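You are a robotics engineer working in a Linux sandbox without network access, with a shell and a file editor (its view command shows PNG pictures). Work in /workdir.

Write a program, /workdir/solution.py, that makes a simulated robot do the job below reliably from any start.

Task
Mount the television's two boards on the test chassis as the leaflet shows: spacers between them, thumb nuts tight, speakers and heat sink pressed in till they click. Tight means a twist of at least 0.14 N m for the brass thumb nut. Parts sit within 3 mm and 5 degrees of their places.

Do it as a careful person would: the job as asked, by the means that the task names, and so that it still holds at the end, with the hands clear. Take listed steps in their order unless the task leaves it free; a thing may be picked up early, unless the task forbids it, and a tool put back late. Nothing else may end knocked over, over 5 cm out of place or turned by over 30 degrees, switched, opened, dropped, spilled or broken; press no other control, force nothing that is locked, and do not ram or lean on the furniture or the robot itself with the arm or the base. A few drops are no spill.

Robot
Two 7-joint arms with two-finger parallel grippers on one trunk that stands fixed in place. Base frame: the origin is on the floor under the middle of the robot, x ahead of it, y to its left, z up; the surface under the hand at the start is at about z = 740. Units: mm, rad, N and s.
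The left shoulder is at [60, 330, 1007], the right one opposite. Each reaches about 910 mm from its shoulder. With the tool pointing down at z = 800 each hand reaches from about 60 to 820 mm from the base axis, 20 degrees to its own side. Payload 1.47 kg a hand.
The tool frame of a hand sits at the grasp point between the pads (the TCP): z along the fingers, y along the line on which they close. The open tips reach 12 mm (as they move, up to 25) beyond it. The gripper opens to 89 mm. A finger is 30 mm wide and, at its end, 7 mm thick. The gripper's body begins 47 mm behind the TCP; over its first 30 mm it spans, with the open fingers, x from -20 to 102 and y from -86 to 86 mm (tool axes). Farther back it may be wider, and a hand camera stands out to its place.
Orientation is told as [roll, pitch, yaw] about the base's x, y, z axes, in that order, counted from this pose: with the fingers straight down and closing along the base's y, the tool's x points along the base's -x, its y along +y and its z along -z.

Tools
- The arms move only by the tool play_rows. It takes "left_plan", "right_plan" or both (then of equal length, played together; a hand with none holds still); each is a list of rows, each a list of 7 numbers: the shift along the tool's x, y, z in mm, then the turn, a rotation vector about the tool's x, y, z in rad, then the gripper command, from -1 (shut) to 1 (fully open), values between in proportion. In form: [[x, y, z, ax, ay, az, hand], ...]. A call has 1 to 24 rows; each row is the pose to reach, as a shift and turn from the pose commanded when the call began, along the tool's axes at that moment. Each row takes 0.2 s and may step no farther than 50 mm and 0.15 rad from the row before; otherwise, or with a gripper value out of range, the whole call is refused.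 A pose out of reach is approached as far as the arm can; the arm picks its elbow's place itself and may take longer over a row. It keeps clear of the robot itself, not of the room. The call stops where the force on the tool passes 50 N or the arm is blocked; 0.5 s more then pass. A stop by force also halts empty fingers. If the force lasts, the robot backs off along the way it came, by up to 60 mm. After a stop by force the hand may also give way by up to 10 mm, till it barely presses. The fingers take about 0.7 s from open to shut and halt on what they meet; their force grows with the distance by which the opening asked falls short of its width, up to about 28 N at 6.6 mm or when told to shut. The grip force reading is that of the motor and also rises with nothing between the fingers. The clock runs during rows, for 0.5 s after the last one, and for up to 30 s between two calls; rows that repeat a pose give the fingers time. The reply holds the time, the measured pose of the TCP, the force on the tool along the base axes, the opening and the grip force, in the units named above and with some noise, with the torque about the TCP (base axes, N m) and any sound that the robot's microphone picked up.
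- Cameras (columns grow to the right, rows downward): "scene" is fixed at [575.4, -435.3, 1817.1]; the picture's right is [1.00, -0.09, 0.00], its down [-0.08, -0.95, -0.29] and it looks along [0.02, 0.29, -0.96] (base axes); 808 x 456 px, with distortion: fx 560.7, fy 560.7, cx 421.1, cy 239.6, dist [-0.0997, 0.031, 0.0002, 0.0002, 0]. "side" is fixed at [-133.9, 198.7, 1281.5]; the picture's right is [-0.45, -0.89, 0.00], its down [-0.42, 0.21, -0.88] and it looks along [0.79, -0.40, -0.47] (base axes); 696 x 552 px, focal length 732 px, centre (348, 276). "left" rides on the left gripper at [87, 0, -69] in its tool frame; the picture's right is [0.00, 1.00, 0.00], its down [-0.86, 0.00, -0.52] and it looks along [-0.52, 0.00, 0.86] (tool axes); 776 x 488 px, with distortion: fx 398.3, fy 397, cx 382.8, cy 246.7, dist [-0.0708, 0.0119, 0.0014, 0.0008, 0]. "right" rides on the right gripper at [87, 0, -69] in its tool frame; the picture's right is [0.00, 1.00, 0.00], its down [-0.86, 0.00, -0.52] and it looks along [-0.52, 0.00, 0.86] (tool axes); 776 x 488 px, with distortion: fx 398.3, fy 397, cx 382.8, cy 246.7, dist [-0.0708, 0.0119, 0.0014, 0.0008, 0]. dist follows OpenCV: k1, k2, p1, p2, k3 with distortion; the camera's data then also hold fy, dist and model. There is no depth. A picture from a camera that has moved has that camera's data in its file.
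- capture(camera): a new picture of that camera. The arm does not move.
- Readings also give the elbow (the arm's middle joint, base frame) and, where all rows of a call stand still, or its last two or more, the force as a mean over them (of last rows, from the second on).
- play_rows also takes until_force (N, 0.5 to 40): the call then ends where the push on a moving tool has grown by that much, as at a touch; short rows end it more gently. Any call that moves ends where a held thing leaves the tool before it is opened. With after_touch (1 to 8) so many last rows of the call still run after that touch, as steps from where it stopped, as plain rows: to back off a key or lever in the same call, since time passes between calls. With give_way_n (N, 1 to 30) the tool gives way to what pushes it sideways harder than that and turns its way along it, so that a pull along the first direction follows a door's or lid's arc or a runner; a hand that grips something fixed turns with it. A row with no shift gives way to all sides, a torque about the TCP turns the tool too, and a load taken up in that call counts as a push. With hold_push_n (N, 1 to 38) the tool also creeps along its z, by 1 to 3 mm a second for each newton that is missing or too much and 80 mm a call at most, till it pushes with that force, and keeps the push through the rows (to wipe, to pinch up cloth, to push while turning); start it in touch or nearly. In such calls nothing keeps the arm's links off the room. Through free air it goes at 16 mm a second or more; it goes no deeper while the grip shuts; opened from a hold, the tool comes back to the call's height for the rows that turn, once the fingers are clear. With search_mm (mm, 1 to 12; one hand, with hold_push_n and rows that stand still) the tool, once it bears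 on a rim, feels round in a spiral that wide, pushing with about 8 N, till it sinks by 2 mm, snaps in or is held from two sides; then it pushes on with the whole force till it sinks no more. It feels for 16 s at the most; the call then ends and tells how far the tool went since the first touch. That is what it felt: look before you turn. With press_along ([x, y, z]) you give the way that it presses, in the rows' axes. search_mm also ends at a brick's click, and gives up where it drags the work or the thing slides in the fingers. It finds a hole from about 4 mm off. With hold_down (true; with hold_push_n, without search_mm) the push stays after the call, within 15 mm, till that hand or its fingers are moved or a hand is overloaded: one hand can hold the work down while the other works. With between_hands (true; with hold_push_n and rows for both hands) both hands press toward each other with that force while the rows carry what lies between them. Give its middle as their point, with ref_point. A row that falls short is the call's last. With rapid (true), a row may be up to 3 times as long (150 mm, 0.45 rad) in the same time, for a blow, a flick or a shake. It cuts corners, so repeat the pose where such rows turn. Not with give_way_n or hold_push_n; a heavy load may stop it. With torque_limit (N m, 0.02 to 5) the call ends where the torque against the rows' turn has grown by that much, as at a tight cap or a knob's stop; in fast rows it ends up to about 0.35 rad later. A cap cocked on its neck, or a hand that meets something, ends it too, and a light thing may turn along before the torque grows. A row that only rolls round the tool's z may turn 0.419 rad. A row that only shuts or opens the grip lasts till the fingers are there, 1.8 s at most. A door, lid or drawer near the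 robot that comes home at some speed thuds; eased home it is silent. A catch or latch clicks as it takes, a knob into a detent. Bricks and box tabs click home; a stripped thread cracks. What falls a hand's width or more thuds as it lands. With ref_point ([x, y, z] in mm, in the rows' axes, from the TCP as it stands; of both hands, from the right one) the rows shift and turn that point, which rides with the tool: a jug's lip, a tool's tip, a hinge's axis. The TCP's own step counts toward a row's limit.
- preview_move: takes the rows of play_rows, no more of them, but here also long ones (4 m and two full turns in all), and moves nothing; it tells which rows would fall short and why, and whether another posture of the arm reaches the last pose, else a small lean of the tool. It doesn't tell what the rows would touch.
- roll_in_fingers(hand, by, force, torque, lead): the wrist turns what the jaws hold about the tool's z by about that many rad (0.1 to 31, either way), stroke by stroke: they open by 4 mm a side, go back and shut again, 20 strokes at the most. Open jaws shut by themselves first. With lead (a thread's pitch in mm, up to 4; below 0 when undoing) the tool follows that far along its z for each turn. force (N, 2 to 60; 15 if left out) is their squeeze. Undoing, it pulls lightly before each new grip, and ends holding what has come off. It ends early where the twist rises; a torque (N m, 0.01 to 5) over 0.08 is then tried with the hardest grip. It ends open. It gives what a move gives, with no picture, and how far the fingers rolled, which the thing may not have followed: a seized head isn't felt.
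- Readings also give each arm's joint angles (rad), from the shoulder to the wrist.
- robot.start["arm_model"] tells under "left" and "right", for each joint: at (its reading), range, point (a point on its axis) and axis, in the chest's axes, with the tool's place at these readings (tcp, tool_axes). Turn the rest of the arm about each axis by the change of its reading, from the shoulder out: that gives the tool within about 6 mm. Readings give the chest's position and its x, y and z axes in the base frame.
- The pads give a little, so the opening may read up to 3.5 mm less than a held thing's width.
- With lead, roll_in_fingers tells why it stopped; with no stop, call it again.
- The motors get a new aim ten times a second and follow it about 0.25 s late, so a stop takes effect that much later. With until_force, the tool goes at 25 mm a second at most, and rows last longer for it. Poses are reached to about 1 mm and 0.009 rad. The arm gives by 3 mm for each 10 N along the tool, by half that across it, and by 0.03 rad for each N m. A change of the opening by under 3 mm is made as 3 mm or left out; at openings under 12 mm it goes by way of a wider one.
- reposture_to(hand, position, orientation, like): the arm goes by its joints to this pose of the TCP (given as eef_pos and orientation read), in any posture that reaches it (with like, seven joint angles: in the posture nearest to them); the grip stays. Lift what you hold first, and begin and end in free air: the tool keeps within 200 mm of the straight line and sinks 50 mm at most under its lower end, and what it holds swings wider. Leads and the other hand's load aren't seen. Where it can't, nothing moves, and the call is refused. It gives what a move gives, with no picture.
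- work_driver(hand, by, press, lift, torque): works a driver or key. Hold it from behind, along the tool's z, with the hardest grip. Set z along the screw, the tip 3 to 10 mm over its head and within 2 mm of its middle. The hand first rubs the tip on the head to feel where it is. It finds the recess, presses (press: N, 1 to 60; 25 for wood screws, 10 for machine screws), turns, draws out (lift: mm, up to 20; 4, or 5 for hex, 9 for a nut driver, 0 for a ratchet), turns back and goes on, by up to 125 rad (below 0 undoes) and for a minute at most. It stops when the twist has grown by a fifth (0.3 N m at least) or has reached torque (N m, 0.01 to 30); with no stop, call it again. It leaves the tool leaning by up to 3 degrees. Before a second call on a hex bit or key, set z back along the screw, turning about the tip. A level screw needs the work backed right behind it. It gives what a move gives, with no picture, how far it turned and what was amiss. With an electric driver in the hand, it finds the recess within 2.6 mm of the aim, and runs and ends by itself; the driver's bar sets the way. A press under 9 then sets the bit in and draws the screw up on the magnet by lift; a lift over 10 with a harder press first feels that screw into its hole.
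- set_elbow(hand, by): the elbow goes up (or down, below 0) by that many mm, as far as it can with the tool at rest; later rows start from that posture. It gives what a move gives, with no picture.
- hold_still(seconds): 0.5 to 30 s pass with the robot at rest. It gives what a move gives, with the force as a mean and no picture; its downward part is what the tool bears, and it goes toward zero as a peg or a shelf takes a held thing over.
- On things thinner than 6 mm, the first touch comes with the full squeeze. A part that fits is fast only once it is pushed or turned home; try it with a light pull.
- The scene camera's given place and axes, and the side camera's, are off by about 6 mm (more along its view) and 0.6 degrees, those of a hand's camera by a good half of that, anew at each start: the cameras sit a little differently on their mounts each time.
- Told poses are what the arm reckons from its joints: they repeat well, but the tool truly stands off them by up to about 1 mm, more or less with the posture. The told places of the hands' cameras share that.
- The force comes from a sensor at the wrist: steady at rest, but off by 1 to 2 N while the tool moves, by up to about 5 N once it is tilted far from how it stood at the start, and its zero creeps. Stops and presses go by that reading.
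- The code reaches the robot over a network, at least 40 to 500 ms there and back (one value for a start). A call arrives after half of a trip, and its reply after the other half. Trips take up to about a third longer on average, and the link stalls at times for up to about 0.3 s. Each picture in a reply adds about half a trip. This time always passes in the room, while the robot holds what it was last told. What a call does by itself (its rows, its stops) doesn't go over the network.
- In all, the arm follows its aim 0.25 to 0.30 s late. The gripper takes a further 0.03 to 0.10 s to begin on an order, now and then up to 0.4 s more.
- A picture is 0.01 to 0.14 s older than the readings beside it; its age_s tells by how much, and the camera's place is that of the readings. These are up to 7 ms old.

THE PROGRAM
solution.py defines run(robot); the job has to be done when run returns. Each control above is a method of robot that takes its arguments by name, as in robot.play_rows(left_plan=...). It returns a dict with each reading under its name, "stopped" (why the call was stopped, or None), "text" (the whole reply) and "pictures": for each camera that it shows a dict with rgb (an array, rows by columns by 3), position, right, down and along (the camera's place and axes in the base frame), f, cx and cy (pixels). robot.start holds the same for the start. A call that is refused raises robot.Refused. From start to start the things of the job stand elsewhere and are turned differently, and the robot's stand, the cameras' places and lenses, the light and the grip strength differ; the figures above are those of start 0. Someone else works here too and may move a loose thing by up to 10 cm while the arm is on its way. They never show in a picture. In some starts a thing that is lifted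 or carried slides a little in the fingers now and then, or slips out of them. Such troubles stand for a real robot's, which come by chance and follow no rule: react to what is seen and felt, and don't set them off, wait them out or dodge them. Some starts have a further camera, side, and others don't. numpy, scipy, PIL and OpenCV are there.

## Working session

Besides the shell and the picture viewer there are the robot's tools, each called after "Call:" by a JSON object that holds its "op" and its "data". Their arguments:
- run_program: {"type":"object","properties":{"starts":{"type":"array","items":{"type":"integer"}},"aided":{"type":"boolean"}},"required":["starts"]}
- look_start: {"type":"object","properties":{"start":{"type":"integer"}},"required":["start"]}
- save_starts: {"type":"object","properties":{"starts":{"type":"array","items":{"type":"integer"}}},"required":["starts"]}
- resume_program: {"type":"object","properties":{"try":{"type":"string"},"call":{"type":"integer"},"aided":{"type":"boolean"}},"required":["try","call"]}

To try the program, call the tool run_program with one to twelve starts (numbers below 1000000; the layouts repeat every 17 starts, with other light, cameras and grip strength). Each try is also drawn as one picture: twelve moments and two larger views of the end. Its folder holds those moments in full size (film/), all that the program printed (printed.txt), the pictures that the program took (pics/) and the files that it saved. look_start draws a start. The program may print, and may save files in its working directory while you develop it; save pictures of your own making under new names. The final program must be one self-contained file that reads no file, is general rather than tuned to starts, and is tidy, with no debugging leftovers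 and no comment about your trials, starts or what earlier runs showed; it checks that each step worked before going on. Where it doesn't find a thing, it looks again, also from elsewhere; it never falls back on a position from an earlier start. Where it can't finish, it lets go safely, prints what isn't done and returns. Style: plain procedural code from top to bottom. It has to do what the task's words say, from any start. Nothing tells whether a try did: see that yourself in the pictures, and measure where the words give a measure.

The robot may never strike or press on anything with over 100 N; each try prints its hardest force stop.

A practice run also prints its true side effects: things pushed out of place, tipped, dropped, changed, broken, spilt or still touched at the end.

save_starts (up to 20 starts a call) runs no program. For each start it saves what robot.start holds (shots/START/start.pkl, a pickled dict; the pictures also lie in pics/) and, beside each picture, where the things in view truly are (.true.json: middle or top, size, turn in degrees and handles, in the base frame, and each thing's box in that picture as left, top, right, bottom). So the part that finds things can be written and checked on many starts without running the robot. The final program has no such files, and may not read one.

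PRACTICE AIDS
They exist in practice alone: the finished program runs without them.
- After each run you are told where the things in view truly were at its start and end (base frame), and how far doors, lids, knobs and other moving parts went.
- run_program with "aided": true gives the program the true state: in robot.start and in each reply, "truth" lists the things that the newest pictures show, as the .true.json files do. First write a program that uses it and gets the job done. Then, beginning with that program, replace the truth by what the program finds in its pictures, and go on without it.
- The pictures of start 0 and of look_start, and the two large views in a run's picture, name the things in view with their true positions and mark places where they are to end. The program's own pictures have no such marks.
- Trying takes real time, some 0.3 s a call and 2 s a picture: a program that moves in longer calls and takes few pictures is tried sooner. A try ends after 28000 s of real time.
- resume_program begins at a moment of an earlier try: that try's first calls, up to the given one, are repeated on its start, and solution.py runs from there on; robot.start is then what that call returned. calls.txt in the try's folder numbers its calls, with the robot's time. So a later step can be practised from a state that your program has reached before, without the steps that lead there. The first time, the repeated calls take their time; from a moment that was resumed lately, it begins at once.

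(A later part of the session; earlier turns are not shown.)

```bash
cd /workdir && cat src/c_*.py src/d_*.py
```

```text
# ---------------------------------------------------------------- geometry

def frame(x=0.0, y=0.0, z=0.0, yaw=0.0):
    return displacement([x, y, z, 0, 0, yaw])


def displacement(six):
    """The pose of a shift and a rotation vector."""
    pose = np.eye(4)
    pose[:3, 3] = six[:3]
    pose[:3, :3] = Rotation.from_rotvec(six[3:]).as_matrix()
    return pose


def difference(a, b):
    """Shift and rotation vector from pose a to pose b, in the axes of a."""
    step = np.linalg.inv(a) @ b
    return np.r_[step[:3, 3], Rotation.from_matrix(step[:3, :3]).as_rotvec()]


def apply(pose, points):
    return np.asarray(points, float) @ pose[:3, :3].T + pose[:3, 3]


def yaw_of(pose):
    return np.arctan2(pose[1, 0], pose[0, 0])


def wrap(angle):
    return (angle + np.pi) % (2 * np.pi) - np.pi


def raised(pose, by):
    return frame(z=by) @ pose


def apart(a, b):
    """Level distance between two poses."""
    return np.linalg.norm(a[:2, 3] - b[:2, 3])


# ---------------------------------------------------------------- vision

def make_view(picture):
    """A picture with its camera's pose, lens and the mask of its usable pixels."""
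    camera = np.eye(4)
    camera[:3] = np.c_[picture["right"], picture["down"], picture["along"], picture["position"]]
    rgb = cv2.GaussianBlur(np.asarray(picture["rgb"], np.float32), (0, 0), 0.7)
    return dict(rgb=rgb, camera=camera, usable=np.ones(rgb.shape[:2], np.float32),
                focal=np.array([picture["f"], picture.get("fy", picture["f"])]),
                centre=np.array([picture["cx"], picture["cy"]]),
                dist=np.array(picture.get("dist", np.zeros(5)), float))


def project(view, points, camera=None):
    """Pixels of points; those far outside the field of view land outside the picture."""
    local = apply(np.linalg.inv(view["camera"] if camera is None else camera), points)
    x, y = np.clip(local[..., :2] / np.maximum(local[..., 2:], 1.0), -1.5, 1.5).T
    k1, k2, p1, p2, k3 = view["dist"]
    r2 = x * x + y * y
    gain = 1 + r2 * (k1 + r2 * (k2 + r2 * k3))
    bent = np.array([x * gain + 2 * p1 * x * y + p2 * (r2 + 2 * x * x),
                     y * gain + 2 * p2 * x * y + p1 * (r2 + 2 * y * y)]).T
    return bent * view["focal"] + view["centre"]


def sample(image, pixels):
    pixels = pixels.astype(np.float32)
    return cv2.remap(image, pixels[..., 0], pixels[..., 1], cv2.INTER_LINEAR)


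def hide(view, points):
    """Mark the pixels behind the hull of these points as not usable."""
    hull = cv2.convexHull(project(view, points).round().astype(np.int32))
    cv2.fillConvexPoly(view["usable"], hull, 0)
    cv2.polylines(view["usable"], [hull], True, 0, 2)


def hide_fingers(view, gap):
    tip = tip_length(gap)
    for side in (-1, 1):
        for section in ([(0, 7, 0), (0, 11, 10), (0, 13, 40)], [(0, 20, 45), (0, 24, 56), (0, 40, 72)]):
            hide(view, apply(view["tool"], [[x, side * (gap / 2 + y), tip - back] for inner, outer, back in section
                                            for y in (inner, outer) for x in (-15, 15)]))


def hide_thing(view, thing, pose):
    hide(view, apply(pose, lattice([-0.5, 0.5], [-0.5, 0.5], [0, 1]) * thing["size"]))


def tip_length(gap):
    """How far the fingertips stand beyond the TCP at an opening."""
    return np.interp(gap, [0, 20, 45, 70, 89], [24.3, 25.0, 23.6, 18.8, 12.5])


def colour_features(rgb):
    """Brightness and two hues, on which light and colour cast act mostly as offsets."""
    red, green, blue = np.moveaxis(rgb, -1, 0)
    total = red + green + blue + 40
    return np.dstack([np.log(total), 3 * (red - blue) / total,
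                      3 * (2 * green - red - blue) / total]).astype(np.float32)


def drawing(thing, ground):
    """The thing seen from above on a ground colour, as colour features."""
    fine = 4 * thing["scale"]
    width, depth = 2 * np.ceil((thing["size"][:2] * 0.53 + 2) * thing["scale"]).astype(int) + 1
    image = np.full((4 * depth, 4 * width, 3), ground, np.float32)
    for corners, colour in thing["paint"]:
        pixels = corners * fine + [2 * width - 0.5, 2 * depth - 0.5]
        cv2.fillPoly(image, [(pixels * 16).round().astype(np.int32)], colour, shift=4)
    image = cv2.resize(image, (width, depth), interpolation=cv2.INTER_AREA)
    return colour_features(cv2.GaussianBlur(image, (0, 0), 0.9))


def match_drawing(view, thing, around, radius, yaw_range=np.pi, most=1):
    """The poses within a radius of another, on its level, where the picture is most like the
    thing's drawing, as (likeness, pose), best first."""
    scale, diagonal = thing["scale"], np.linalg.norm(thing["size"][:2])
    half = int((radius + 0.55 * diagonal + 4) * scale)
    steps = np.arange(-half, half + 1) / scale
    grid = np.dstack([*np.meshgrid(steps, steps), np.full((len(steps),) * 2, thing["level"])])
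    pixels = project(view, apply(around, grid))
    seen = sample(view["usable"], pixels) > 0.99
    if seen.sum() < 0.5 * thing["size"][0] * thing["size"][1] * scale ** 2:
        return []
    top = colour_features(sample(view["rgb"], pixels))
    top[~seen] = np.median(top[seen], axis=0)
    drawings = [drawing(thing, ground) for ground in thing["ground"]]
    yaw_range = min(yaw_range, thing["turn"] / 2)
    best = np.full(top.shape[:2], -1.0, np.float32)
    best_yaw = np.zeros_like(best)
    yaw_step = 0.18 if thing["tipped"] else 0.07
    for yaw in np.linspace(-yaw_range, yaw_range, 2 * int(np.ceil(yaw_range / yaw_step)) + 1):
        turn = cv2.getRotationMatrix2D((half, half), np.degrees(yaw), 1)
        turned = cv2.warpAffine(top, turn, best.shape, borderMode=cv2.BORDER_REPLICATE)
        likeness = np.max([cv2.matchTemplate(turned, d, cv2.TM_CCOEFF_NORMED) for d in drawings], axis=0)
        likeness = np.pad(likeness, [(n // 2, n // 2) for n in drawings[0].shape[:2]])
        likeness = cv2.warpAffine(likeness, turn, best.shape, flags=cv2.INTER_LINEAR | cv2.WARP_INVERSE_MAP)
        best_yaw[likeness > best] = yaw
        best = np.maximum(best, likeness)
    best[~seen | (np.hypot(grid[..., 0], grid[..., 1]) > radius)] = -1
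    found = []
    while len(found) < most and best.max() > (0.64 if thing["tipped"] else 0.3):
        row, column = np.unravel_index(best.argmax(), best.shape)
        found.append((best[row, column], around @ frame(steps[column], steps[row], 0, best_yaw[row, column])))
        cv2.circle(best, (int(column), int(row)), int(0.8 * thing["size"][:2].min() * scale), -1, -1)
    return found


def edge_points(view, edges, pose, camera):
    """A thing's edge points as the camera sees them, their pixels and the way across them."""
    eye = apply(np.linalg.inv(pose), camera[:3, 3])
    facing = np.sum((eye[:2] - edges[:, :2]) * edges[:, 4:6], axis=1) > 0
    points = np.c_[edges[:, :2], np.where(facing, edges[:, 2], edges[:, 3])]
    tangents = np.c_[-edges[:, 5], edges[:, 4], np.zeros(len(edges))]
    pixels = project(view, apply(pose, points), camera)
    along = project(view, apply(pose, points + 0.2 * tangents), camera) - pixels
    along /= np.linalg.norm(along, axis=1, keepdims=True) + 1e-9
    return points, pixels, along[:, ::-1] * [-1, 1]


def strength(steps, edges):
    """How well steps of colour (..., edge point, 3) are what the edge points expect."""
    weights = edges[:, 6:9]
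    return np.where(weights.any(axis=1), np.sum(steps * weights, axis=-1), 0.6 * np.linalg.norm(steps, axis=-1))


def sweep_edges(view, edges, pose, shifts, turns):
    """Of a pose turned and shifted in each of these ways, the one whose edges show best."""
    best = (-1.0, pose)
    for turn in turns:
        turned = pose @ displacement([0, 0, 0, *turn])
        points, _, across = edge_points(view, edges, turned, view["camera"])
        pixels = project(view, apply(turned, points) + (shifts @ pose[:3, :3].T)[:, None])
        over, along = (sample(view["rgb"], pixels - way) - sample(view["rgb"], pixels + way)
                       for way in (1.5 * across, 1.5 * across[:, ::-1] * [-1, 1]))
        clear = strength(over, edges) - 0.6 * np.linalg.norm(along, axis=-1)
        seen = sample(view["usable"], pixels) > 0.99
        scores = np.sum(seen * np.clip(clear / (np.abs(clear) + 10), -0.2, 1), axis=1) / (seen.sum(axis=1) + 10)
        if scores.max() > best[0]:
            best = (scores.max(), pose @ displacement([*shifts[scores.argmax()], *turn]))
    return best[1]


def find_edges(view, edges, pose, camera, reach):
    """For a thing's edge points in view: the point, the pixel of the strongest fitting edge
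    within reach, the direction across it, and whether there was such an edge."""
    points, pixels, across = edge_points(view, edges, pose, camera)
    offsets = np.arange(-reach - 1, reach + 1.1, 0.5)
    lines = pixels + offsets[:, None, None] * across
    profile = sum(sample(view["rgb"], lines + k * across[:, ::-1] * [-1, 1]) for k in (-1, 0, 1)) / 3
    slope = strength(profile[:-2] - profile[2:], edges).T
    inner = slope[:, 1:-1]
    peaks = (inner >= slope[:, :-2]) & (inner > slope[:, 2:])
    index = np.argmax(inner * peaks * np.exp(-0.5 * (offsets[2:-2] / reach) ** 2), axis=1)
    before, peak, after = (slope[np.arange(len(edges)), index + k] for k in (0, 1, 2))
    found = (peak > 2.5) & (peak >= before) & (peak > after)
    offset = offsets[index + 2] + 0.25 * (before - after) / np.minimum(before - 2 * peak + after, -1e-3)
    seen = sample(view["usable"], pixels + np.array([-2.0, 0, 2.0])[:, None, None] * across).min(axis=0) > 0.99
    return points[seen], (pixels + offset[:, None] * across)[seen], across[seen], found[seen]


def fit_edges(views, edges, pose, freedom, reaches=(6, 3, 2), camera_freedom=np.zeros(6)):
    """Fit a pose, and if freed a correction of the camera's mount, to the edges in the views.

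    The freedoms are the spreads to expect in the three shifts and turns, 0 for fixed. Returns
    the pose, the correction, the share of visible edge points that fit and their number."""
    spread = np.r_[freedom, camera_freedom]
    free = spread > 0

    def unpack(values):
        full = np.zeros(12)
        full[free] = values * spread[free]
        return pose @ displacement(full[:6]), displacement(full[6:])

    def misses(values, matches):
        fitted, mount = unpack(values)
        return np.concatenate([
            np.sum((project(view, apply(fitted, points), view["camera"] @ mount) - pixels) * across, axis=1)[found]
            for view, (points, pixels, across, found) in zip(views, matches)])

    values = np.zeros(free.sum())
    for reach in reaches:
        fitted, mount = unpack(values)
        matches = [find_edges(view, edges, fitted, view["camera"] @ mount, reach) for view in views]
        soft = max(0.4, reach / 5)

        def cost(values):
            miss = misses(values, matches) / soft
            return np.r_[np.sign(miss) * np.sqrt(np.log1p(miss ** 2)), 0.7 * values]

        values = least_squares(cost, values, max_nfev=15).x
    good = int(np.sum(np.abs(misses(values, matches)) < 1.3))
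    return *unpack(values), good / max(1, sum(len(match[0]) for match in matches)), good


def lattice(*axes):
    """All points whose coordinates are taken from these lists."""
    return np.stack(np.meshgrid(*axes), axis=-1).reshape(-1, len(axes)).astype(float)


def edges_in_sight(view, thing, pose):
    """The edge points of a thing that no board on it hides."""
    edges, eye = thing["edges"], apply(np.linalg.inv(pose), view["camera"][:3, 3])
    for part, seat in thing["parts"]:
        if is_large(part):
            share = (seat[2] - edges[:, 3:4]) / (eye[2] - edges[:, 3:4])
            off = np.abs(edges[:, :2] + share * (eye[:2] - edges[:, :2]) - seat[:2])
            edges = edges[(share[:, 0] < 0) | np.any(off > part["size"][:2] / 2 + 4, axis=1)]
    return edges


def measure(view, thing, guess, within=7.0, give=0.0):
    """The pose of a thing that lies near a guess, or None if its edges aren't there. It stays
    on the guess's level, unless `give` says how far that may be off."""
    steps = np.linspace(-within, within, 21)
    turns = np.linspace(-0.1, 0.1, 5 + 2 * int(thing["size"].max() / 40)) if thing["turn"] else [0]
    edges = edges_in_sight(view, thing, guess)
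    pose = sweep_edges(view, edges, guess, lattice(steps, steps, [0]), lattice([0], [0], turns))
    freedom = [2, 2, give, 0, 0, 0.05 * bool(thing["turn"])]
    pose, _, share, count = fit_edges([view], edges, pose, freedom, (6, 4, 2, 2) if give else (4, 2, 2))
    return pose if share > (0.7 if thing["tipped"] else 0.55) and count > min(0.3 * len(edges), 50) else None


def measure_freely(views, thing, guess):
    """The pose of a thing that may lie higher or lower than it seemed in the first view, and
    askew; or None if its edges aren't there."""
    ray = apply(guess, [0, 0, thing["level"]]) - views[0]["camera"][:3, 3]
    lean = 0.15 * (thing["size"].max() > 50)
    freedom = [3, 3, 4, lean, lean, 0.05 * bool(thing["turn"])]
    reaches = (14, 10, 6, 4, 2, 2) if is_large(thing) else (6, 4, 2, 2)
    fits = [fit_edges(views, thing["edges"], frame(*(ray * height / ray[2])) @ guess, freedom, reaches)
            for height in np.arange(-12, 41, 4.0)]
    pose, _, share, count = max(fits, key=lambda fit: fit[3])
    return pose if share > 0.7 and count > min(0.3 * len(thing["edges"]), 50) * len(views) else None
```

```bash
cd /workdir && cat src/e_*.py src/f_*.py
```

```text
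# ---------------------------------------------------------------- the arms

ARM_LENGTH, WRIST_BACK, WRIST_OFFSET = 648.0, 247.0, 76.0
FINGER_HALF_WIDTH = 15.0
SHUT = 0.0
TABLE = 740.0
TRAVEL_HEIGHT = 125.0
LEFT_TOOL = "left the tool"


class Trouble(Exception):
    """A step can't be done."""


class Slip(Trouble):
    """The held thing has left the fingers."""


def make_rig(robot):
    """Everything that is known about the robot, to be passed from step to step."""
    start = robot.start
    chest = np.array(start["chest position"], float)
    rig = dict(robot=robot, now=start, aim={}, opening={}, shoulder={}, bases={}, clicked=False, held=None,
               table=TABLE)
    for hand in ("left", "right"):
        rig["aim"][hand] = tool_pose(rig, hand)
        rig["opening"][hand] = start[hand + "_finger_gap"]
        rig["shoulder"][hand] = chest + start["arm_model"][hand]["point"][0]
    rig["told_mount"] = np.linalg.inv(tool_pose(rig)) @ make_view(start["pictures"]["right"])["camera"]
    rig["correction"] = np.eye(4)
    return rig


def tool_pose(rig, hand="right"):
    pose = frame(*rig["now"][hand + "_eef_pos"])
    turn = Rotation.from_euler("xyz", rig["now"][hand + "_orientation"]).as_matrix()
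    pose[:3, :3] = turn @ np.diag([-1.0, 1.0, -1.0])
    return pose


def finger_gap(rig, hand="right"):
    return rig["now"][hand + "_finger_gap"]


def tool_frame(point, side, tilt=0.0):
    """The tool at a point with its camera toward the bearing `side` and its fingers pointing
    down, swung toward that side by `tilt`."""
    return frame(*point, side) @ displacement([0, 0, 0, 0, -tilt, 0]) @ np.diag([1.0, -1.0, -1.0, 1.0])


def bearing(rig, point, hand="right"):
    x, y = np.asarray(point)[:2] - rig["shoulder"][hand][:2]
    return np.arctan2(y, x)


def spare_reach(rig, tool, hand="right"):
    """How far the arm is from being stretched at a pose of the tool."""
    back = tool[:3, 3] - WRIST_BACK * tool[:3, 2] - rig["shoulder"][hand]
    along = back @ tool[:3, 2]
    return ARM_LENGTH - np.hypot(along, np.linalg.norm(back - along * tool[:3, 2]) - WRIST_OFFSET)


def overhead(rig, tool):
    """A pose of the tool, raised if need be to the height at which it travels."""
    return raised(tool, max(0.0, rig["table"] + TRAVEL_HEIGHT - tool[2, 3]))


def in_reach(rig, tool):
    return min(spare_reach(rig, tool), spare_reach(rig, overhead(rig, tool))) > 10


def command(rig, control, **arguments):
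    reply = getattr(rig["robot"], control)(**arguments)
    rig["now"] = reply
    rig["clicked"] |= any(sound in str(reply.get("heard")) for sound in ("snap", "click"))
    return reply


def play(rig, poses, hand="right", **options):
    """Lead the tool through poses, a row each. Returns why it was stopped, or None."""
    grip = float(np.interp(rig["opening"][hand], [0, 21.5, 44.8, 88.8], [-1, -0.5, 0, 1]))
    for first in range(0, len(poses), 24):
        part = poses[first:first + 24]
        rows = [[*map(float, difference(rig["aim"][hand], pose)), grip] for pose in part]
        stopped = command(rig, "play_rows", **{hand + "_plan": rows}, **options)["stopped"]
        trust = 1.0 if stopped else 0.5
        rig["aim"][hand] = part[-1] @ displacement(trust * difference(part[-1], tool_pose(rig, hand)))
        if stopped and LEFT_TOOL in stopped and rig["held"]:
            raise Slip("a part slipped out of the fingers")
        if stopped:
            return stopped
    return None


def swing_and_side(tool):
    """A tool's orientation as its swing from pointing down and the bearing of its camera."""
    axis = np.cross([0, 0, -1.0], tool[:3, 2])
    swing = axis / (np.linalg.norm(axis) + 1e-12) * np.arccos(np.clip(-tool[2, 2], -1, 1))
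    x, y, _ = Rotation.from_rotvec(-swing).apply(tool[:3, 0].copy())
    return swing, np.arctan2(y, x)


def path_to(rig, goal, hand, step):
    """Poses on the straight line to a goal, turning the way that keeps the wrist in its range."""
    start = rig["aim"][hand]
    (swing_0, side_0), (swing_1, side_1) = swing_and_side(start), swing_and_side(goal)
    turn = wrap(side_1 - side_0)
    if abs(turn) > 0.5:
        wound = rig["now"][hand + "_joint angles"][6] * (-1 if hand == "right" else 1)
        sweep = bearing(rig, goal[:3, 3], hand) - bearing(rig, start[:3, 3], hand)
        turn = wrap(wound + turn - sweep) - wound + sweep
    angle = np.hypot(turn, np.linalg.norm(swing_1 - swing_0))
    count = max(1, int(np.ceil(max(np.linalg.norm(goal[:3, 3] - start[:3, 3]) / step, angle / 0.12))))
    return [displacement([*(start[:3, 3] + t * (goal[:3, 3] - start[:3, 3])), *(swing_0 + t * (swing_1 - swing_0))])
            @ tool_frame((0, 0, 0), side_0 + t * turn) for t in np.arange(1, count + 1) / count]


def move(rig, goal, hand="right", step=35.0):
    """Go through free air to a pose and see that the tool got there."""
    for slack in (1.0, 1.3, 2.0, 4.0):
        stopped = play(rig, path_to(rig, goal, hand, step), hand)
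        miss = difference(goal, tool_pose(rig, hand)) / slack
        if not stopped and np.linalg.norm(miss[:3]) < 1.5 and np.linalg.norm(miss[3:]) < 0.02:
            return
        if stopped and LEFT_TOOL not in stopped:
            raise Trouble(f"the {hand} arm was stopped on its way: {stopped}")
        rig["aim"][hand] = tool_pose(rig, hand)
    raise Trouble(f"the {hand} arm can't reach {goal[:3, 3].round()}")


def feel(rig, goal, force, hand="right", step=2.5):
    """Go slowly toward a pose; returns whether something was touched on the way."""
    return bool(play(rig, path_to(rig, goal, hand, step), hand, until_force=force))


def rise(rig, height, hand="right"):
    """Go straight up until the TCP is at least that high."""
    aim = rig["aim"][hand]
    if aim[2, 3] < height - 1:
        move(rig, raised(aim, height - aim[2, 3]), hand, step=20)


def travel(rig, goal, hand="right"):
    """Go to a pose over the top of everything on the bench."""
    height, step = rig["table"] + TRAVEL_HEIGHT, 25 if rig["held"] else 35
    if apart(rig["aim"][hand], goal) > 12 or np.linalg.norm(difference(rig["aim"][hand], goal)[3:]) > 0.2:
        rise(rig, height, hand)
        if goal[2, 3] < height - 1:
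            move(rig, overhead(rig, goal), hand, step)
    move(rig, goal, hand, step if goal[2, 3] >= height - 1 else 15)


def set_fingers(rig, opening, hand="right"):
    if opening != rig["opening"][hand]:
        rig["opening"][hand] = opening
        play(rig, [rig["aim"][hand]], hand)


def look(rig):
    """A view from the right hand's camera."""
    view = rig["view"] = make_view(rig["robot"].capture(camera="right")["pictures"]["right"])
    view["tool"] = view["camera"] @ np.linalg.inv(rig["told_mount"])
    view["camera"] = view["camera"] @ rig["correction"]
    hide_fingers(view, finger_gap(rig))
    return view


# ---------------------------------------------------------------- finding things

def look_at(rig, point, distance, side=None, tilt=0.3):
    """A view of a point that lies so far ahead of the fingers, or None if that is out of reach."""
    side = bearing(rig, point) if side is None else side
    for tilt in np.arange(tilt, 1.0, 0.05):
        tool = tool_frame(point, side, tilt) @ frame(z=-distance)
        if in_reach(rig, tool) and tool[0, 3] > 250:
            travel(rig, tool)
            view = look(rig)
            if rig["held"]:
                hide_thing(view, rig["held"]["thing"], view["tool"] @ rig["held"]["pose"])
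            return view
    return None


def place_of(rig, base):
    return rig["bases"][base][1]


def note_place(rig, base, pose):
    """Keep in mind that a base now lies at a pose, as level and as high as before."""
    thing, before = rig["bases"][base]
    rig["bases"][base] = thing, frame(*pose[:2, 3], before[2, 3], yaw_of(pose))


def surface_height(rig, point):
    """The height of what lies uppermost at a place on the bench."""
    height = rig["table"]
    for base, pose in rig["bases"].values():
        local = apply(np.linalg.inv(pose), point)
        for thing, seat in [(base, (0, 0, 0))] + base["parts"]:
            if thing["size"].max() > 50 and np.all(np.abs(local - seat)[:2] < thing["size"][:2] / 2):
                height = max(height, pose[2, 3] + seat[2] + thing["size"][2])
    return height


def on_surface(rig, view, thing, pose):
    """A part's pose moved along the line of sight until the part stands on what lies there."""
    ray = apply(pose, [0, 0, thing["level"]]) - view["camera"][:3, 3]
    for height in rig["table"] + np.arange(60.0, -1, -1):
        point = pose[:3, 3] + ray * (height - pose[2, 3]) / ray[2]
        if surface_height(rig, point) > height - 0.5:
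            break
    return frame(*point[:2], surface_height(rig, point), yaw_of(pose))


def hide_mounted(rig, view):
    """Leave out of a view what could pass for a loose part: those mounted, and the boards' rings."""
    for base, pose in rig["bases"].values():
        for part, seat in base["parts"]:
            if is_large(part):
                for x, y in STUDS:
                    hide(view, apply(pose @ frame(*seat), np.c_[oval(x, y, 14), np.full(32, 2)]))
            else:
                hide_thing(view, part, pose @ frame(*seat))


def turned_away(rig, thing, pose):
    """Of the poses in which a thing looks the same, the one whose y points away from the arm."""
    off = wrap(bearing(rig, pose[:3, 3]) + 0.3 - np.pi / 2 - yaw_of(pose))
    return pose @ frame(yaw=thing["turn"] * np.round(off / thing["turn"]) if thing["turn"] else off)


def spots_around(rig, spots, spacing):
    """Places to search: these first, then those round the first that the arm gets to with ease."""
    steps = spacing * np.arange(-2, 3)
    others = [frame(x, y) @ spots[0] for x, y in sorted(lattice(steps, steps), key=np.linalg.norm)]
    return spots + [spot for spot in others if 0 < apart(spot, spots[0]) < 300 and spot[0, 3] > 350
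                    and spot[1, 3] < 200 and apart(spot, frame(*rig["shoulder"]["right"])) < 850]


def find(rig, thing, spots):
    """The pose of a large thing, looked for at these spots and then round about."""
    for spot in spots_around(rig, spots, 260):
        view = look_at(rig, apply(spot, [0, 0, thing["level"]]), 250)
        for likeness, guess in match_drawing(view, thing, spot, 260, most=6) if view else []:
            pose = measure(view, thing, guess, within=12, give=3)
            if pose is None and likeness > 0.45:
                pose = measure_freely([view], thing, guess)
            if pose is not None:
                return turned_away(rig, thing, pose)
    raise Trouble(f"no {thing['name']} is to be found")


def sightings(rig, view, forms, spot, radius):
    """Where a view seems to show a loose part in one of these forms, as (likeness, form, pose)."""
    if view is None:
        return
    hide_mounted(rig, view)
    for form in forms:
        for likeness, guess in match_drawing(view, form, spot, radius, most=6):
            guess = on_surface(rig, view, form, guess)
            pose = measure(view, form, guess)
            if pose is None and likeness > 0.45 and form["size"].max() > 50:
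                pose = measure_freely([view], form, guess)
            if pose is not None:
                yield likeness, form, pose


def find_part(rig, part, spots):
    """The form and pose of a loose part: an upright one at these spots, or else any round about.
    What may be a tipped part is told apart by a close look straight down."""
    forms = [form for form in LOOSE_PARTS if form["name"] == part["name"]]
    searches = [(spot, [part]) for spot in spots] + [(spot, forms) for spot in spots_around(rig, spots, 130)]
    for spot, wanted in searches:
        view = look_at(rig, apply(spot, [0, 0, part["level"]]), 150)
        for likeness, form, pose in sightings(rig, view, wanted, spot, 130):
            if len(forms) > 1 and (form["tipped"] or likeness < 0.8):
                close = look_at(rig, apply(pose, [0, 0, 10]), 100, tilt=0.475)
                likeness, form, pose = max(sightings(rig, close, forms, pose, 15), key=lambda seen: seen[0],
                                           default=(0, None, None))
                if likeness < 0.55:
                    continue
            return form, turned_away(rig, form, pose)
    raise Trouble(f"no {part['name']} is to be found")


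def confirm(rig, base, view):
    """Whether a view shows a base near where it was; its place is brought up to date."""
    seen = measure(view, *rig["bases"][base], within=10)
    if seen is not None:
        note_place(rig, base, seen)
    return seen is not None


def locate(rig, base, view=None):
    """The pose of a base, which may have been moved: from the given view if that shows it,
    else by looking for it."""
    if not (view and confirm(rig, base, view)):
        note_place(rig, base, find(rig, rig["bases"][base][0], [place_of(rig, base)]))
    return place_of(rig, base)
```

```bash
cd /workdir && cat src/g_*.py src/h_*.py
```

```text
# ---------------------------------------------------------------- handling things

def grip_pose(thing, pose, tilt):
    hold = thing["grip"]
    tip = hold["x"], hold["y"], hold["low"] + FINGER_HALF_WIDTH * abs(np.sin(tilt))
    return pose @ tool_frame(tip, hold["side"], tilt) @ frame(z=-tip_length(hold["width"]))


def least_tilt(rig, thing, poses):
    """The least tilt of the tool with which the arm reaches a thing at all these poses."""
    for tilt in np.arange(thing["grip"]["tilt"], 1.0, 0.05):
        if all(in_reach(rig, grip_pose(thing, pose, tilt)) for pose in poses):
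            return tilt
    return np.inf


def roomiest_grips(rig, thing, pose):
    """A part with each of its grips and its pose for that, first those with most room for the fingers."""
    hold = thing["grip"]
    others = [apply(place_of(rig, "parts board"), PEGS)] if hold["low"] < PEG_HEIGHT else []
    for kind in LOOSE_PARTS:
        others += [apply(other, kind["edges"][:, :3])
                   for likeness, other in match_drawing(rig["view"], kind, pose, 50 + kind["size"].max() / 2, most=3)
                   if likeness > 0.6 and apart(other, pose) > 12]
    grips = []
    for turn, shift in lattice(hold["turns"], hold["shifts"]):
        gripped, turned = dict(thing, grip=dict(hold, y=hold["y"] + shift)), pose @ frame(yaw=turn)
        room = 10.0
        for points in others:
            x, y, _ = np.abs(apply(np.linalg.inv(turned), points) - [0, hold["y"] + shift, 0]).T
            past = np.c_[np.abs(x - hold["opening"] / 2 - 5) - 5, y - FINGER_HALF_WIDTH]
            room = min(room, (np.linalg.norm(np.maximum(past, 0), axis=1) + np.minimum(past.max(axis=1), 0)).min())
        grips.append((room - abs(turn) - abs(shift) / 12 - 20 * least_tilt(rig, gripped, [turned]), gripped, turned))
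    return [way[1:] for way in sorted(grips, key=lambda way: -way[0])]


def let_go(rig, thing):
    set_fingers(rig, thing["grip"]["opening"])
    rig["held"] = None
    rise(rig, rig["table"] + TRAVEL_HEIGHT)


def measure_again(rig, thing, pose, earlier_views):
    """The pose of a thing that the hand is about to grip, or None if it isn't there."""
    view = look(rig)
    seen = measure(view, thing, pose, give=1.0 * is_large(thing))
    if earlier_views and (seen is None or apart(seen, pose) > 2.5):
        return measure_freely(earlier_views + [view], thing, pose)
    return seen


def is_on_head(view, pose):
    """Whether a slanting view shows the thumb nut at a pose to be upside down."""
    upright, on_head = (fit_edges([view], form["edges"], pose, [2, 2, 0, 0, 0, 0], (6, 4, 2, 2))[3]
                        for form in (NUT, NUT_ON_HEAD))
    return on_head > upright + 7


def way_of_cone(rig, pose):
    """Whether a speaker on its side has its grey cone toward x (1) or away from it (-1)."""
    near = 1 if apply(np.linalg.inv(pose), rig["shoulder"]["right"])[0] > 0 else -1
    view = look_at(rig, apply(pose, [100 * near, 0, 17]), 110, tilt=0.7)
    if view is None:
        raise Trouble("a speaker on its side is out of reach")
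    middle, ends = (np.median(sample(view["rgb"], project(view, apply(pose, lattice([11 * near], ys, [13, 17, 21])))))
                    for ys in ([-20, 0, 20], [-41.5, 41.5]))
    return near if middle > 1.2 * ends else -near


def take_hold(rig, wanted, spots, goal, known=False):
    """Find a thing, unless it is known to be at the first spot, and grip it so that it can be
    brought to a goal."""
    touches = 0
    for attempt in range(7):
        set_fingers(rig, wanted["grip"]["opening"])
        if known and not attempt:
            thing, pose, views = wanted, spots[0], []
        elif is_large(wanted):
            thing, pose, views = wanted, find(rig, wanted, spots), [rig["view"]]
        else:
            grips = roomiest_grips(rig, *find_part(rig, wanted, spots))
            (thing, pose), views = grips[touches % len(grips)], [rig["view"]]
        spots = [pose] + spots
        if wanted is SPEAKER and thing["tipped"]:
            thing = dict(thing, cone=way_of_cone(rig, pose))
        tilt = least_tilt(rig, thing, [pose] if thing["tipped"] else [pose, goal])
        if tilt == np.inf:
            raise Trouble(f"the {thing['name']} is out of reach")
        if tilt < 0 and touches and in_reach(rig, grip_pose(thing, pose, 0)):
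            tilt = 0.0
        hover = grip_pose(thing, pose @ frame(z=45), tilt)
        travel(rig, overhead(rig, hover))
        touched = feel(rig, hover, 6, step=5)
        if not touched:
            pose = pose if thing["tipped"] else measure_again(rig, thing, pose, views)
            if pose is None:
                continue
            if wanted is NUT and not thing["tipped"] and is_on_head(rig["view"], pose):
                thing = NUT_ON_HEAD
            tool = grip_pose(thing, pose @ frame(z=min(2.0 * touches, 4, thing["size"][2] / 6)), tilt)
            move(rig, grip_pose(thing, pose @ frame(z=45), tilt), step=15)
            touched = feel(rig, tool, 6, step=4)
        if not touched:
            set_fingers(rig, SHUT)
            if abs(finger_gap(rig) - thing["grip"]["width"]) < 2.5:
                rig["held"] = dict(thing=thing, pose=np.linalg.inv(tool_pose(rig)) @ pose, origin=tool)
                return
        touches += touched
        let_go(rig, thing)
    raise Trouble(f"the {wanted['name']} can't be gripped")


def stand_up(rig):
    """Set a tipped part down where the speakers lay, turned so far that it settles a quarter turn
    further on. Returns that spot."""
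    thing, board = rig["held"]["thing"], place_of(rig, "parts board") @ frame(z=PARTS_BOARD["size"][2])
    middle = rig["held"]["pose"] @ frame(z=thing["size"][2] / 2)
    if "cone" in thing:
        spot = board @ frame(0, 85)
        tool = spot @ displacement([0, 0, 0, 0, -0.8 * thing["cone"], 0]) @ np.linalg.inv(middle)
    else:
        spot = board @ frame(48, 100)
        tool = spot @ tool_frame((0, 0, 0), np.pi / 2, 1.25) @ frame(*-middle[:3, 3])
    travel(rig, raised(tool, 55))
    if not feel(rig, raised(tool, 25), 5, step=4):
        feel(rig, tool, 3, step=1)
    set_fingers(rig, thing["grip"]["opening"])
    rig["held"] = None
    move(rig, rig["aim"]["right"] @ frame(z=-25), step=5)
    return spot


def slide(rig, base, goal, handle, seat=(0, 0, 0)):
    """Draw a base over the bench to a goal, by a handle that sits at a seat on it."""
    for _ in range(4):
        if apart(place_of(rig, base), goal) < 15:
            return
        take_hold(rig, handle, [place_of(rig, base) @ frame(*seat)], goal @ frame(*seat), known=True)
        held = rig["held"]["pose"] @ np.linalg.inv(frame(*seat))
        tool = raised(goal, (tool_pose(rig) @ held)[2, 3] - goal[2, 3]) @ np.linalg.inv(held)
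        try:
            for _ in range(3):
                if not feel(rig, tool, 35, step=4):
                    break
        except Slip:
            pass
        note_place(rig, base, tool_pose(rig) @ held)
        let_go(rig, handle)
        locate(rig, base, look(rig))
    raise Trouble(f"the {base} can't be slid to where it is needed")


def see_in_hand(rig, view):
    """Bring the held thing's pose up to date with whatever it has slid in the fingers."""
    thing = rig["held"]["thing"]
    shifts = apply(frame(yaw=thing["grip"]["side"]), lattice([0], np.arange(-1.5, 2, 0.5), np.arange(-12, 2.0)))
    pose = sweep_edges(view, thing["edges"], view["tool"] @ rig["held"]["pose"], shifts, [[0, 0, 0]])
    freedom = [2, 2, 3, 0.03, 0.03, 0.03] if thing["size"].max() > 50 else [0.7, 0.2, 2, 0, 0, 0]
    pose, _, share, _ = fit_edges([view], thing["edges"], pose, freedom)
    if share > 0.4:
        rig["held"]["pose"] = np.linalg.inv(view["tool"]) @ pose
    hide_thing(view, thing, view["tool"] @ rig["held"]["pose"])


def foot_height(rig, base):
    """How high the held thing's underside is above that of a base."""
    return (tool_pose(rig) @ rig["held"]["pose"])[2, 3] - place_of(rig, base)[2, 3]


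def lower(rig, base, level):
    """Lower the held thing until it touches something, slowly about the level where it should."""
    for above, force, step in ((3, 5, 4), (-3, 3, 0.7)):
        way = foot_height(rig, base) - level - above
        if way > 1 and feel(rig, raised(rig["aim"]["right"], -way), force, step=step):
            return True
    return False


def feel_for_opening(rig, width):
    """Feel round on a rim until the held thing sinks in."""
    down = [float(part) for part in -rig["aim"]["right"][2, :3]]
    play(rig, [rig["aim"]["right"]] * 3, hold_push_n=5, search_mm=width, press_along=down)
    rig["aim"]["right"] = tool_pose(rig)


def set_in(rig, base, seat, rim):
    """Carry the held thing over its seat on a base and lower it past the rim into it.
    Returns whether it went down to the seat."""
    def tool_at(level):
        return place_of(rig, base) @ frame(*seat[:2], level) @ np.linalg.inv(rig["held"]["pose"])

    travel(rig, overhead(rig, tool_at(rim + 20)))
    view = look(rig)
    see_in_hand(rig, view)
    if not confirm(rig, base, view) and not is_large(rig["held"]["thing"]):
        locate(rig, base)
        travel(rig, overhead(rig, tool_at(rim + 20)))
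    move(rig, tool_at(rim + 10), step=15)
    if not (lower(rig, base, rim) or lower(rig, base, seat[2])):
        return False
    for _ in range(2):
        if foot_height(rig, base) > seat[2] + 1.5:
            feel_for_opening(rig, 4 if foot_height(rig, base) > rim - 2.5 else 2)
    return abs(foot_height(rig, base) - seat[2]) < 2.5


def put_back(rig):
    """Set what the hand holds down where it was taken from."""
    thing, tool = rig["held"]["thing"], rig["held"]["origin"]
    travel(rig, raised(tool, 30))
    feel(rig, raised(tool, -1), 4, step=2)
    let_go(rig, thing)


def press_in(rig, thing, base, seat):
    """Press a part that lies in its seat with the fingertips until it clicks."""
    place = locate(rig, base, look(rig)) @ frame(*seat)
    top = dict(thing, grip=dict(thing["grip"], low=thing["size"][2], width=thing["size"][0] - 14, tilt=0.0))
    tilt = least_tilt(rig, top, [place @ frame(y=15)])
    tool = grip_pose(top, place @ frame(y=FINGER_HALF_WIDTH * np.cos(tilt) * (tilt > 0)), tilt)
    set_fingers(rig, top["grip"]["width"])
    travel(rig, raised(tool, 14))
    if feel(rig, raised(tool, -3), 4, step=1.5):
        touch = rig["aim"]["right"]
        for depth in np.arange(5.0, 14, 1.5):
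            if rig["clicked"] or rig["now"]["right_contact_force"][2] > 33:
                break
            play(rig, path_to(rig, raised(touch, -depth), "right", 1.5))
    rise(rig, rig["table"] + TRAVEL_HEIGHT)
    return rig["clicked"]


def screw_down(rig, thing, base, seat):
    """Turn a nut that rests on its stud's thread until it is tight."""
    tip = apply(locate(rig, base, look(rig)) @ frame(*seat), [0, 0, 7.5])
    tool = tool_frame(tip, bearing(rig, tip) + 1.05) @ frame(z=-tip_length(thing["grip"]["width"]))
    for _ in range(9):
        travel(rig, tool)
        reply = command(rig, "roll_in_fingers", hand="right", by=2 * np.pi, force=15, torque=0.2, lead=1.0)
        rig["aim"]["right"] = tool_pose(rig)
        if reply["stopped"]:
            break
    rise(rig, rig["table"] + TRAVEL_HEIGHT)
    return bool(reply["stopped"])


def sits(rig, thing, base, seat):
    """Whether the camera sees a part in its seat, from where it is or else from farther back."""
    whole = with_part(rig["bases"][base][0], thing, seat)
    point = apply(place_of(rig, base), seat)
    for turn in (None, 0.0, 0.9):
        view = look(rig) if turn is None else look_at(rig, point, 130, bearing(rig, point) + turn, 0.2)
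        pose = measure(view, whole, place_of(rig, base)) if view else None
        if pose is not None:
            seen = measure(view, thing, pose @ frame(*seat), within=2.5, give=1.5 * is_large(thing))
            if seen is not None and np.linalg.norm(seen[:3, 3] - apply(pose, seat)) < 1.8 + is_large(thing):
                note_place(rig, base, pose)
                return True
    return False


def bring(rig, thing, spots, base, seat, rim):
    """Fetch a part and set it loosely in its seat. Returns whether it has got there; a part that
    lay on its side is only stood up. Places where a part is left are added to the spots."""
    take_hold(rig, thing, spots, place_of(rig, base) @ frame(*seat))
    move(rig, raised(rig["aim"]["right"], 20), step=5)
    rig["clicked"] = False
    if rig["held"]["thing"]["tipped"]:
        spots.insert(0, stand_up(rig))
        return False
    if any(set_in(rig, base, seat, rim) for _ in range(3)):
        let_go(rig, thing)
        return True
    put_back(rig)
    locate(rig, base)
    return False


def mount(rig, thing, spots, base, seat, rim, loose_level=None, fasten=None):
    """Bring a part into its seat on a base, fasten it and see that it sits."""
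    loose_seat = *seat[:2], loose_level or seat[2]
    for _ in range(8):
        try:
            if not bring(rig, thing, spots, base, loose_seat, rim):
                continue
        except Slip:
            let_go(rig, thing)
            spots.insert(0, frame(*tool_pose(rig)[:2, 3], spots[0][2, 3]))
            if apart(spots[0], place_of(rig, base) @ frame(*seat)) > 40 or not sits(rig, thing, base, loose_seat):
                continue
        if (fasten is None or fasten(rig, thing, base, seat)) and sits(rig, thing, base, seat):
            rig["bases"][base] = with_part(rig["bases"][base][0], thing, seat), place_of(rig, base)
            return
        spots.insert(0, place_of(rig, base) @ frame(*seat))
    raise Trouble(f"a {thing['name']} can't be fixed in its place")

# ---------------------------------------------------------------- the job

def park(rig, hand):
    outward = 70 if hand == "left" else -70
    goal = tool_frame(rig["shoulder"][hand] + [230, outward, 90], swing_and_side(rig["aim"][hand])[1])
    rise(rig, rig["table"] + 200, hand)
    move(rig, goal, hand)


def survey(rig):
    """Find the chassis, feel its height, calibrate the hand's camera on it and find the parts board."""
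    park(rig, "left")
    chassis = find(rig, CHASSIS, [frame(600, -100, rig["table"])])
    set_fingers(rig, 12)
    tip = apply(chassis, [-25, -40, 0])
    tool = tool_frame([*tip[:2], rig["table"] + PLATE], bearing(rig, tip)) @ frame(z=-tip_length(12))
    travel(rig, raised(tool, 40))
    if not (feel(rig, raised(tool, 8), 5, step=3) or feel(rig, raised(tool, -25), 4, step=1)):
        raise Trouble("the chassis can't be felt where it is seen")
    rig["table"] += tool_pose(rig)[2, 3] - tool[2, 3] - 0.4
    rise(rig, rig["table"] + TRAVEL_HEIGHT)
    set_fingers(rig, SPEAKER["grip"]["opening"])

    chassis = frame(*chassis[:2, 3], rig["table"], yaw_of(chassis))
    point = apply(chassis, [-35, -30, PLATE])
    views = [look_at(rig, point, distance, bearing(rig, point) + turn, tilt) for distance, turn, tilt in
             ((110, 0, 0), (160, -1.3, 0), (170, 0, 0.45), (160, 1.3, 0))]
    views = [view for view in views if view]
    chassis, rig["correction"], share, _ = fit_edges(views, CHASSIS["edges"], chassis, [10, 10, 0, 0, 0, 0.1],
                                                     (14, 8, 4, 2, 2), [4, 4, 6, 0.01, 0.01, 0.01])
    if share < 0.6:
        raise Trouble("the hand's camera can't be calibrated on the chassis")
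    rig["bases"]["chassis"], rig["chassis home"] = (CHASSIS, chassis), chassis
    rig["bases"]["parts board"] = PARTS_BOARD, chassis @ frame(-260, 0)
    locate(rig, "parts board")


def on_parts_board(rig, y):
    return [place_of(rig, "parts board") @ frame(0, y, PARTS_BOARD["size"][2])]


def drawn_in(pose, way, reached, most):
    """A pose drawn against the y of `way` by the least that makes it reached."""
    for pull in np.arange(0, most, 5.0):
        goal = frame(*(-pull * way[:3, 1])) @ pose
        if reached(goal):
            break
    return goal


def mount_speakers(rig):
    spots = on_parts_board(rig, 70)
    for x, y in SEATS:
        mount(rig, SPEAKER, spots, "chassis", (x, y, PLATE), CLIP_RIM, PLATE + 1, press_in)


def mount_supply_board(rig):
    pose = find(rig, SUPPLY, [rig["chassis home"] @ frame(310, -73, RIB_TOP)])
    rest = pose @ frame(0, 73)
    rig["bases"]["board rest"] = with_part(REST, SIGNAL, ON_REST), frame(*rest[:2, 3], rig["table"], yaw_of(rest))
    mount(rig, SUPPLY, [pose], "chassis", (0, 0, COLLAR), STUD_TIP)


def mount_spacers(rig):
    def studs_reached(pose):
        return all(in_reach(rig, tool_frame(apply(pose, [x, y + 18, STUD_TIP]), 0)) for x, y in STUDS)

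    near = drawn_in(place_of(rig, "chassis"), place_of(rig, "parts board"), studs_reached, 140)
    slide(rig, "chassis", near, SUPPLY, (0, 0, COLLAR))
    spots = on_parts_board(rig, -40)
    for x, y in STUDS:
        mount(rig, SPACER, spots, "chassis", (x, y, SPACER_FOOT), STUD_TIP)


def mount_signal_board(rig):
    def board_reached(pose):
        return least_tilt(rig, SIGNAL, [pose @ frame(*ON_REST) @ frame(y=15)]) < 0.65

    home = place_of(rig, "board rest")
    slide(rig, "board rest", drawn_in(home, home, board_reached, 105), rig["bases"]["board rest"][0])
    mount(rig, SIGNAL, [place_of(rig, "board rest") @ frame(*ON_REST)], "chassis", (0, 0, SPACER_TOP), STUD_TIP)
    rig["bases"]["board rest"] = REST, place_of(rig, "board rest")
    slide(rig, "board rest", home, REST)


def mount_nuts(rig):
    spots = on_parts_board(rig, -70)
    for x, y in STUDS:
        mount(rig, NUT, spots, "chassis", (x, y, NUT_FOOT), STUD_TIP, THREAD_TOP, screw_down)


def mount_heat_sink(rig):
    board = SIGNAL
    for x, y in STUDS:
        board = with_part(board, NUT, (x, y, NUT_FOOT - SPACER_TOP))
    rig["bases"]["signal board"] = board, place_of(rig, "chassis") @ frame(z=SPACER_TOP)
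    mount(rig, HEAT_SINK, on_parts_board(rig, -20), "signal board", (*CHIP, CHIP_TOP), BRACKET_RIM,
          CHIP_TOP + 1, press_in)


def return_chassis(rig):
    slide(rig, "chassis", rig["chassis home"], rig["bases"]["signal board"][0], (0, 0, SPACER_TOP))


def run(robot):
    steps = [("find the chassis", survey),
             ("press the speakers into their clips", mount_speakers),
             ("set the supply board on the studs", mount_supply_board),
             ("put the spacers on the studs", mount_spacers),
             ("set the signal board on the spacers", mount_signal_board),
             ("tighten the thumb nuts", mount_nuts),
             ("press the heat sink onto its chip", mount_heat_sink),
             ("slide the chassis back to its place", return_chassis)]
    rig = make_rig(robot)
    for number, (words, step) in enumerate(steps):
        try:
            step(rig)
        except (Trouble, robot.Refused) as trouble:
            print(f"Stopped, since {trouble}. Not done: " + "; ".join(words for words, _ in steps[number:]))
            break
        print("Done:", words)
    try:
        if rig["held"]:
            put_back(rig)
        park(rig, "right")
    except (Trouble, robot.Refused) as trouble:
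        print(f"The hand isn't parked, since {trouble}")
```

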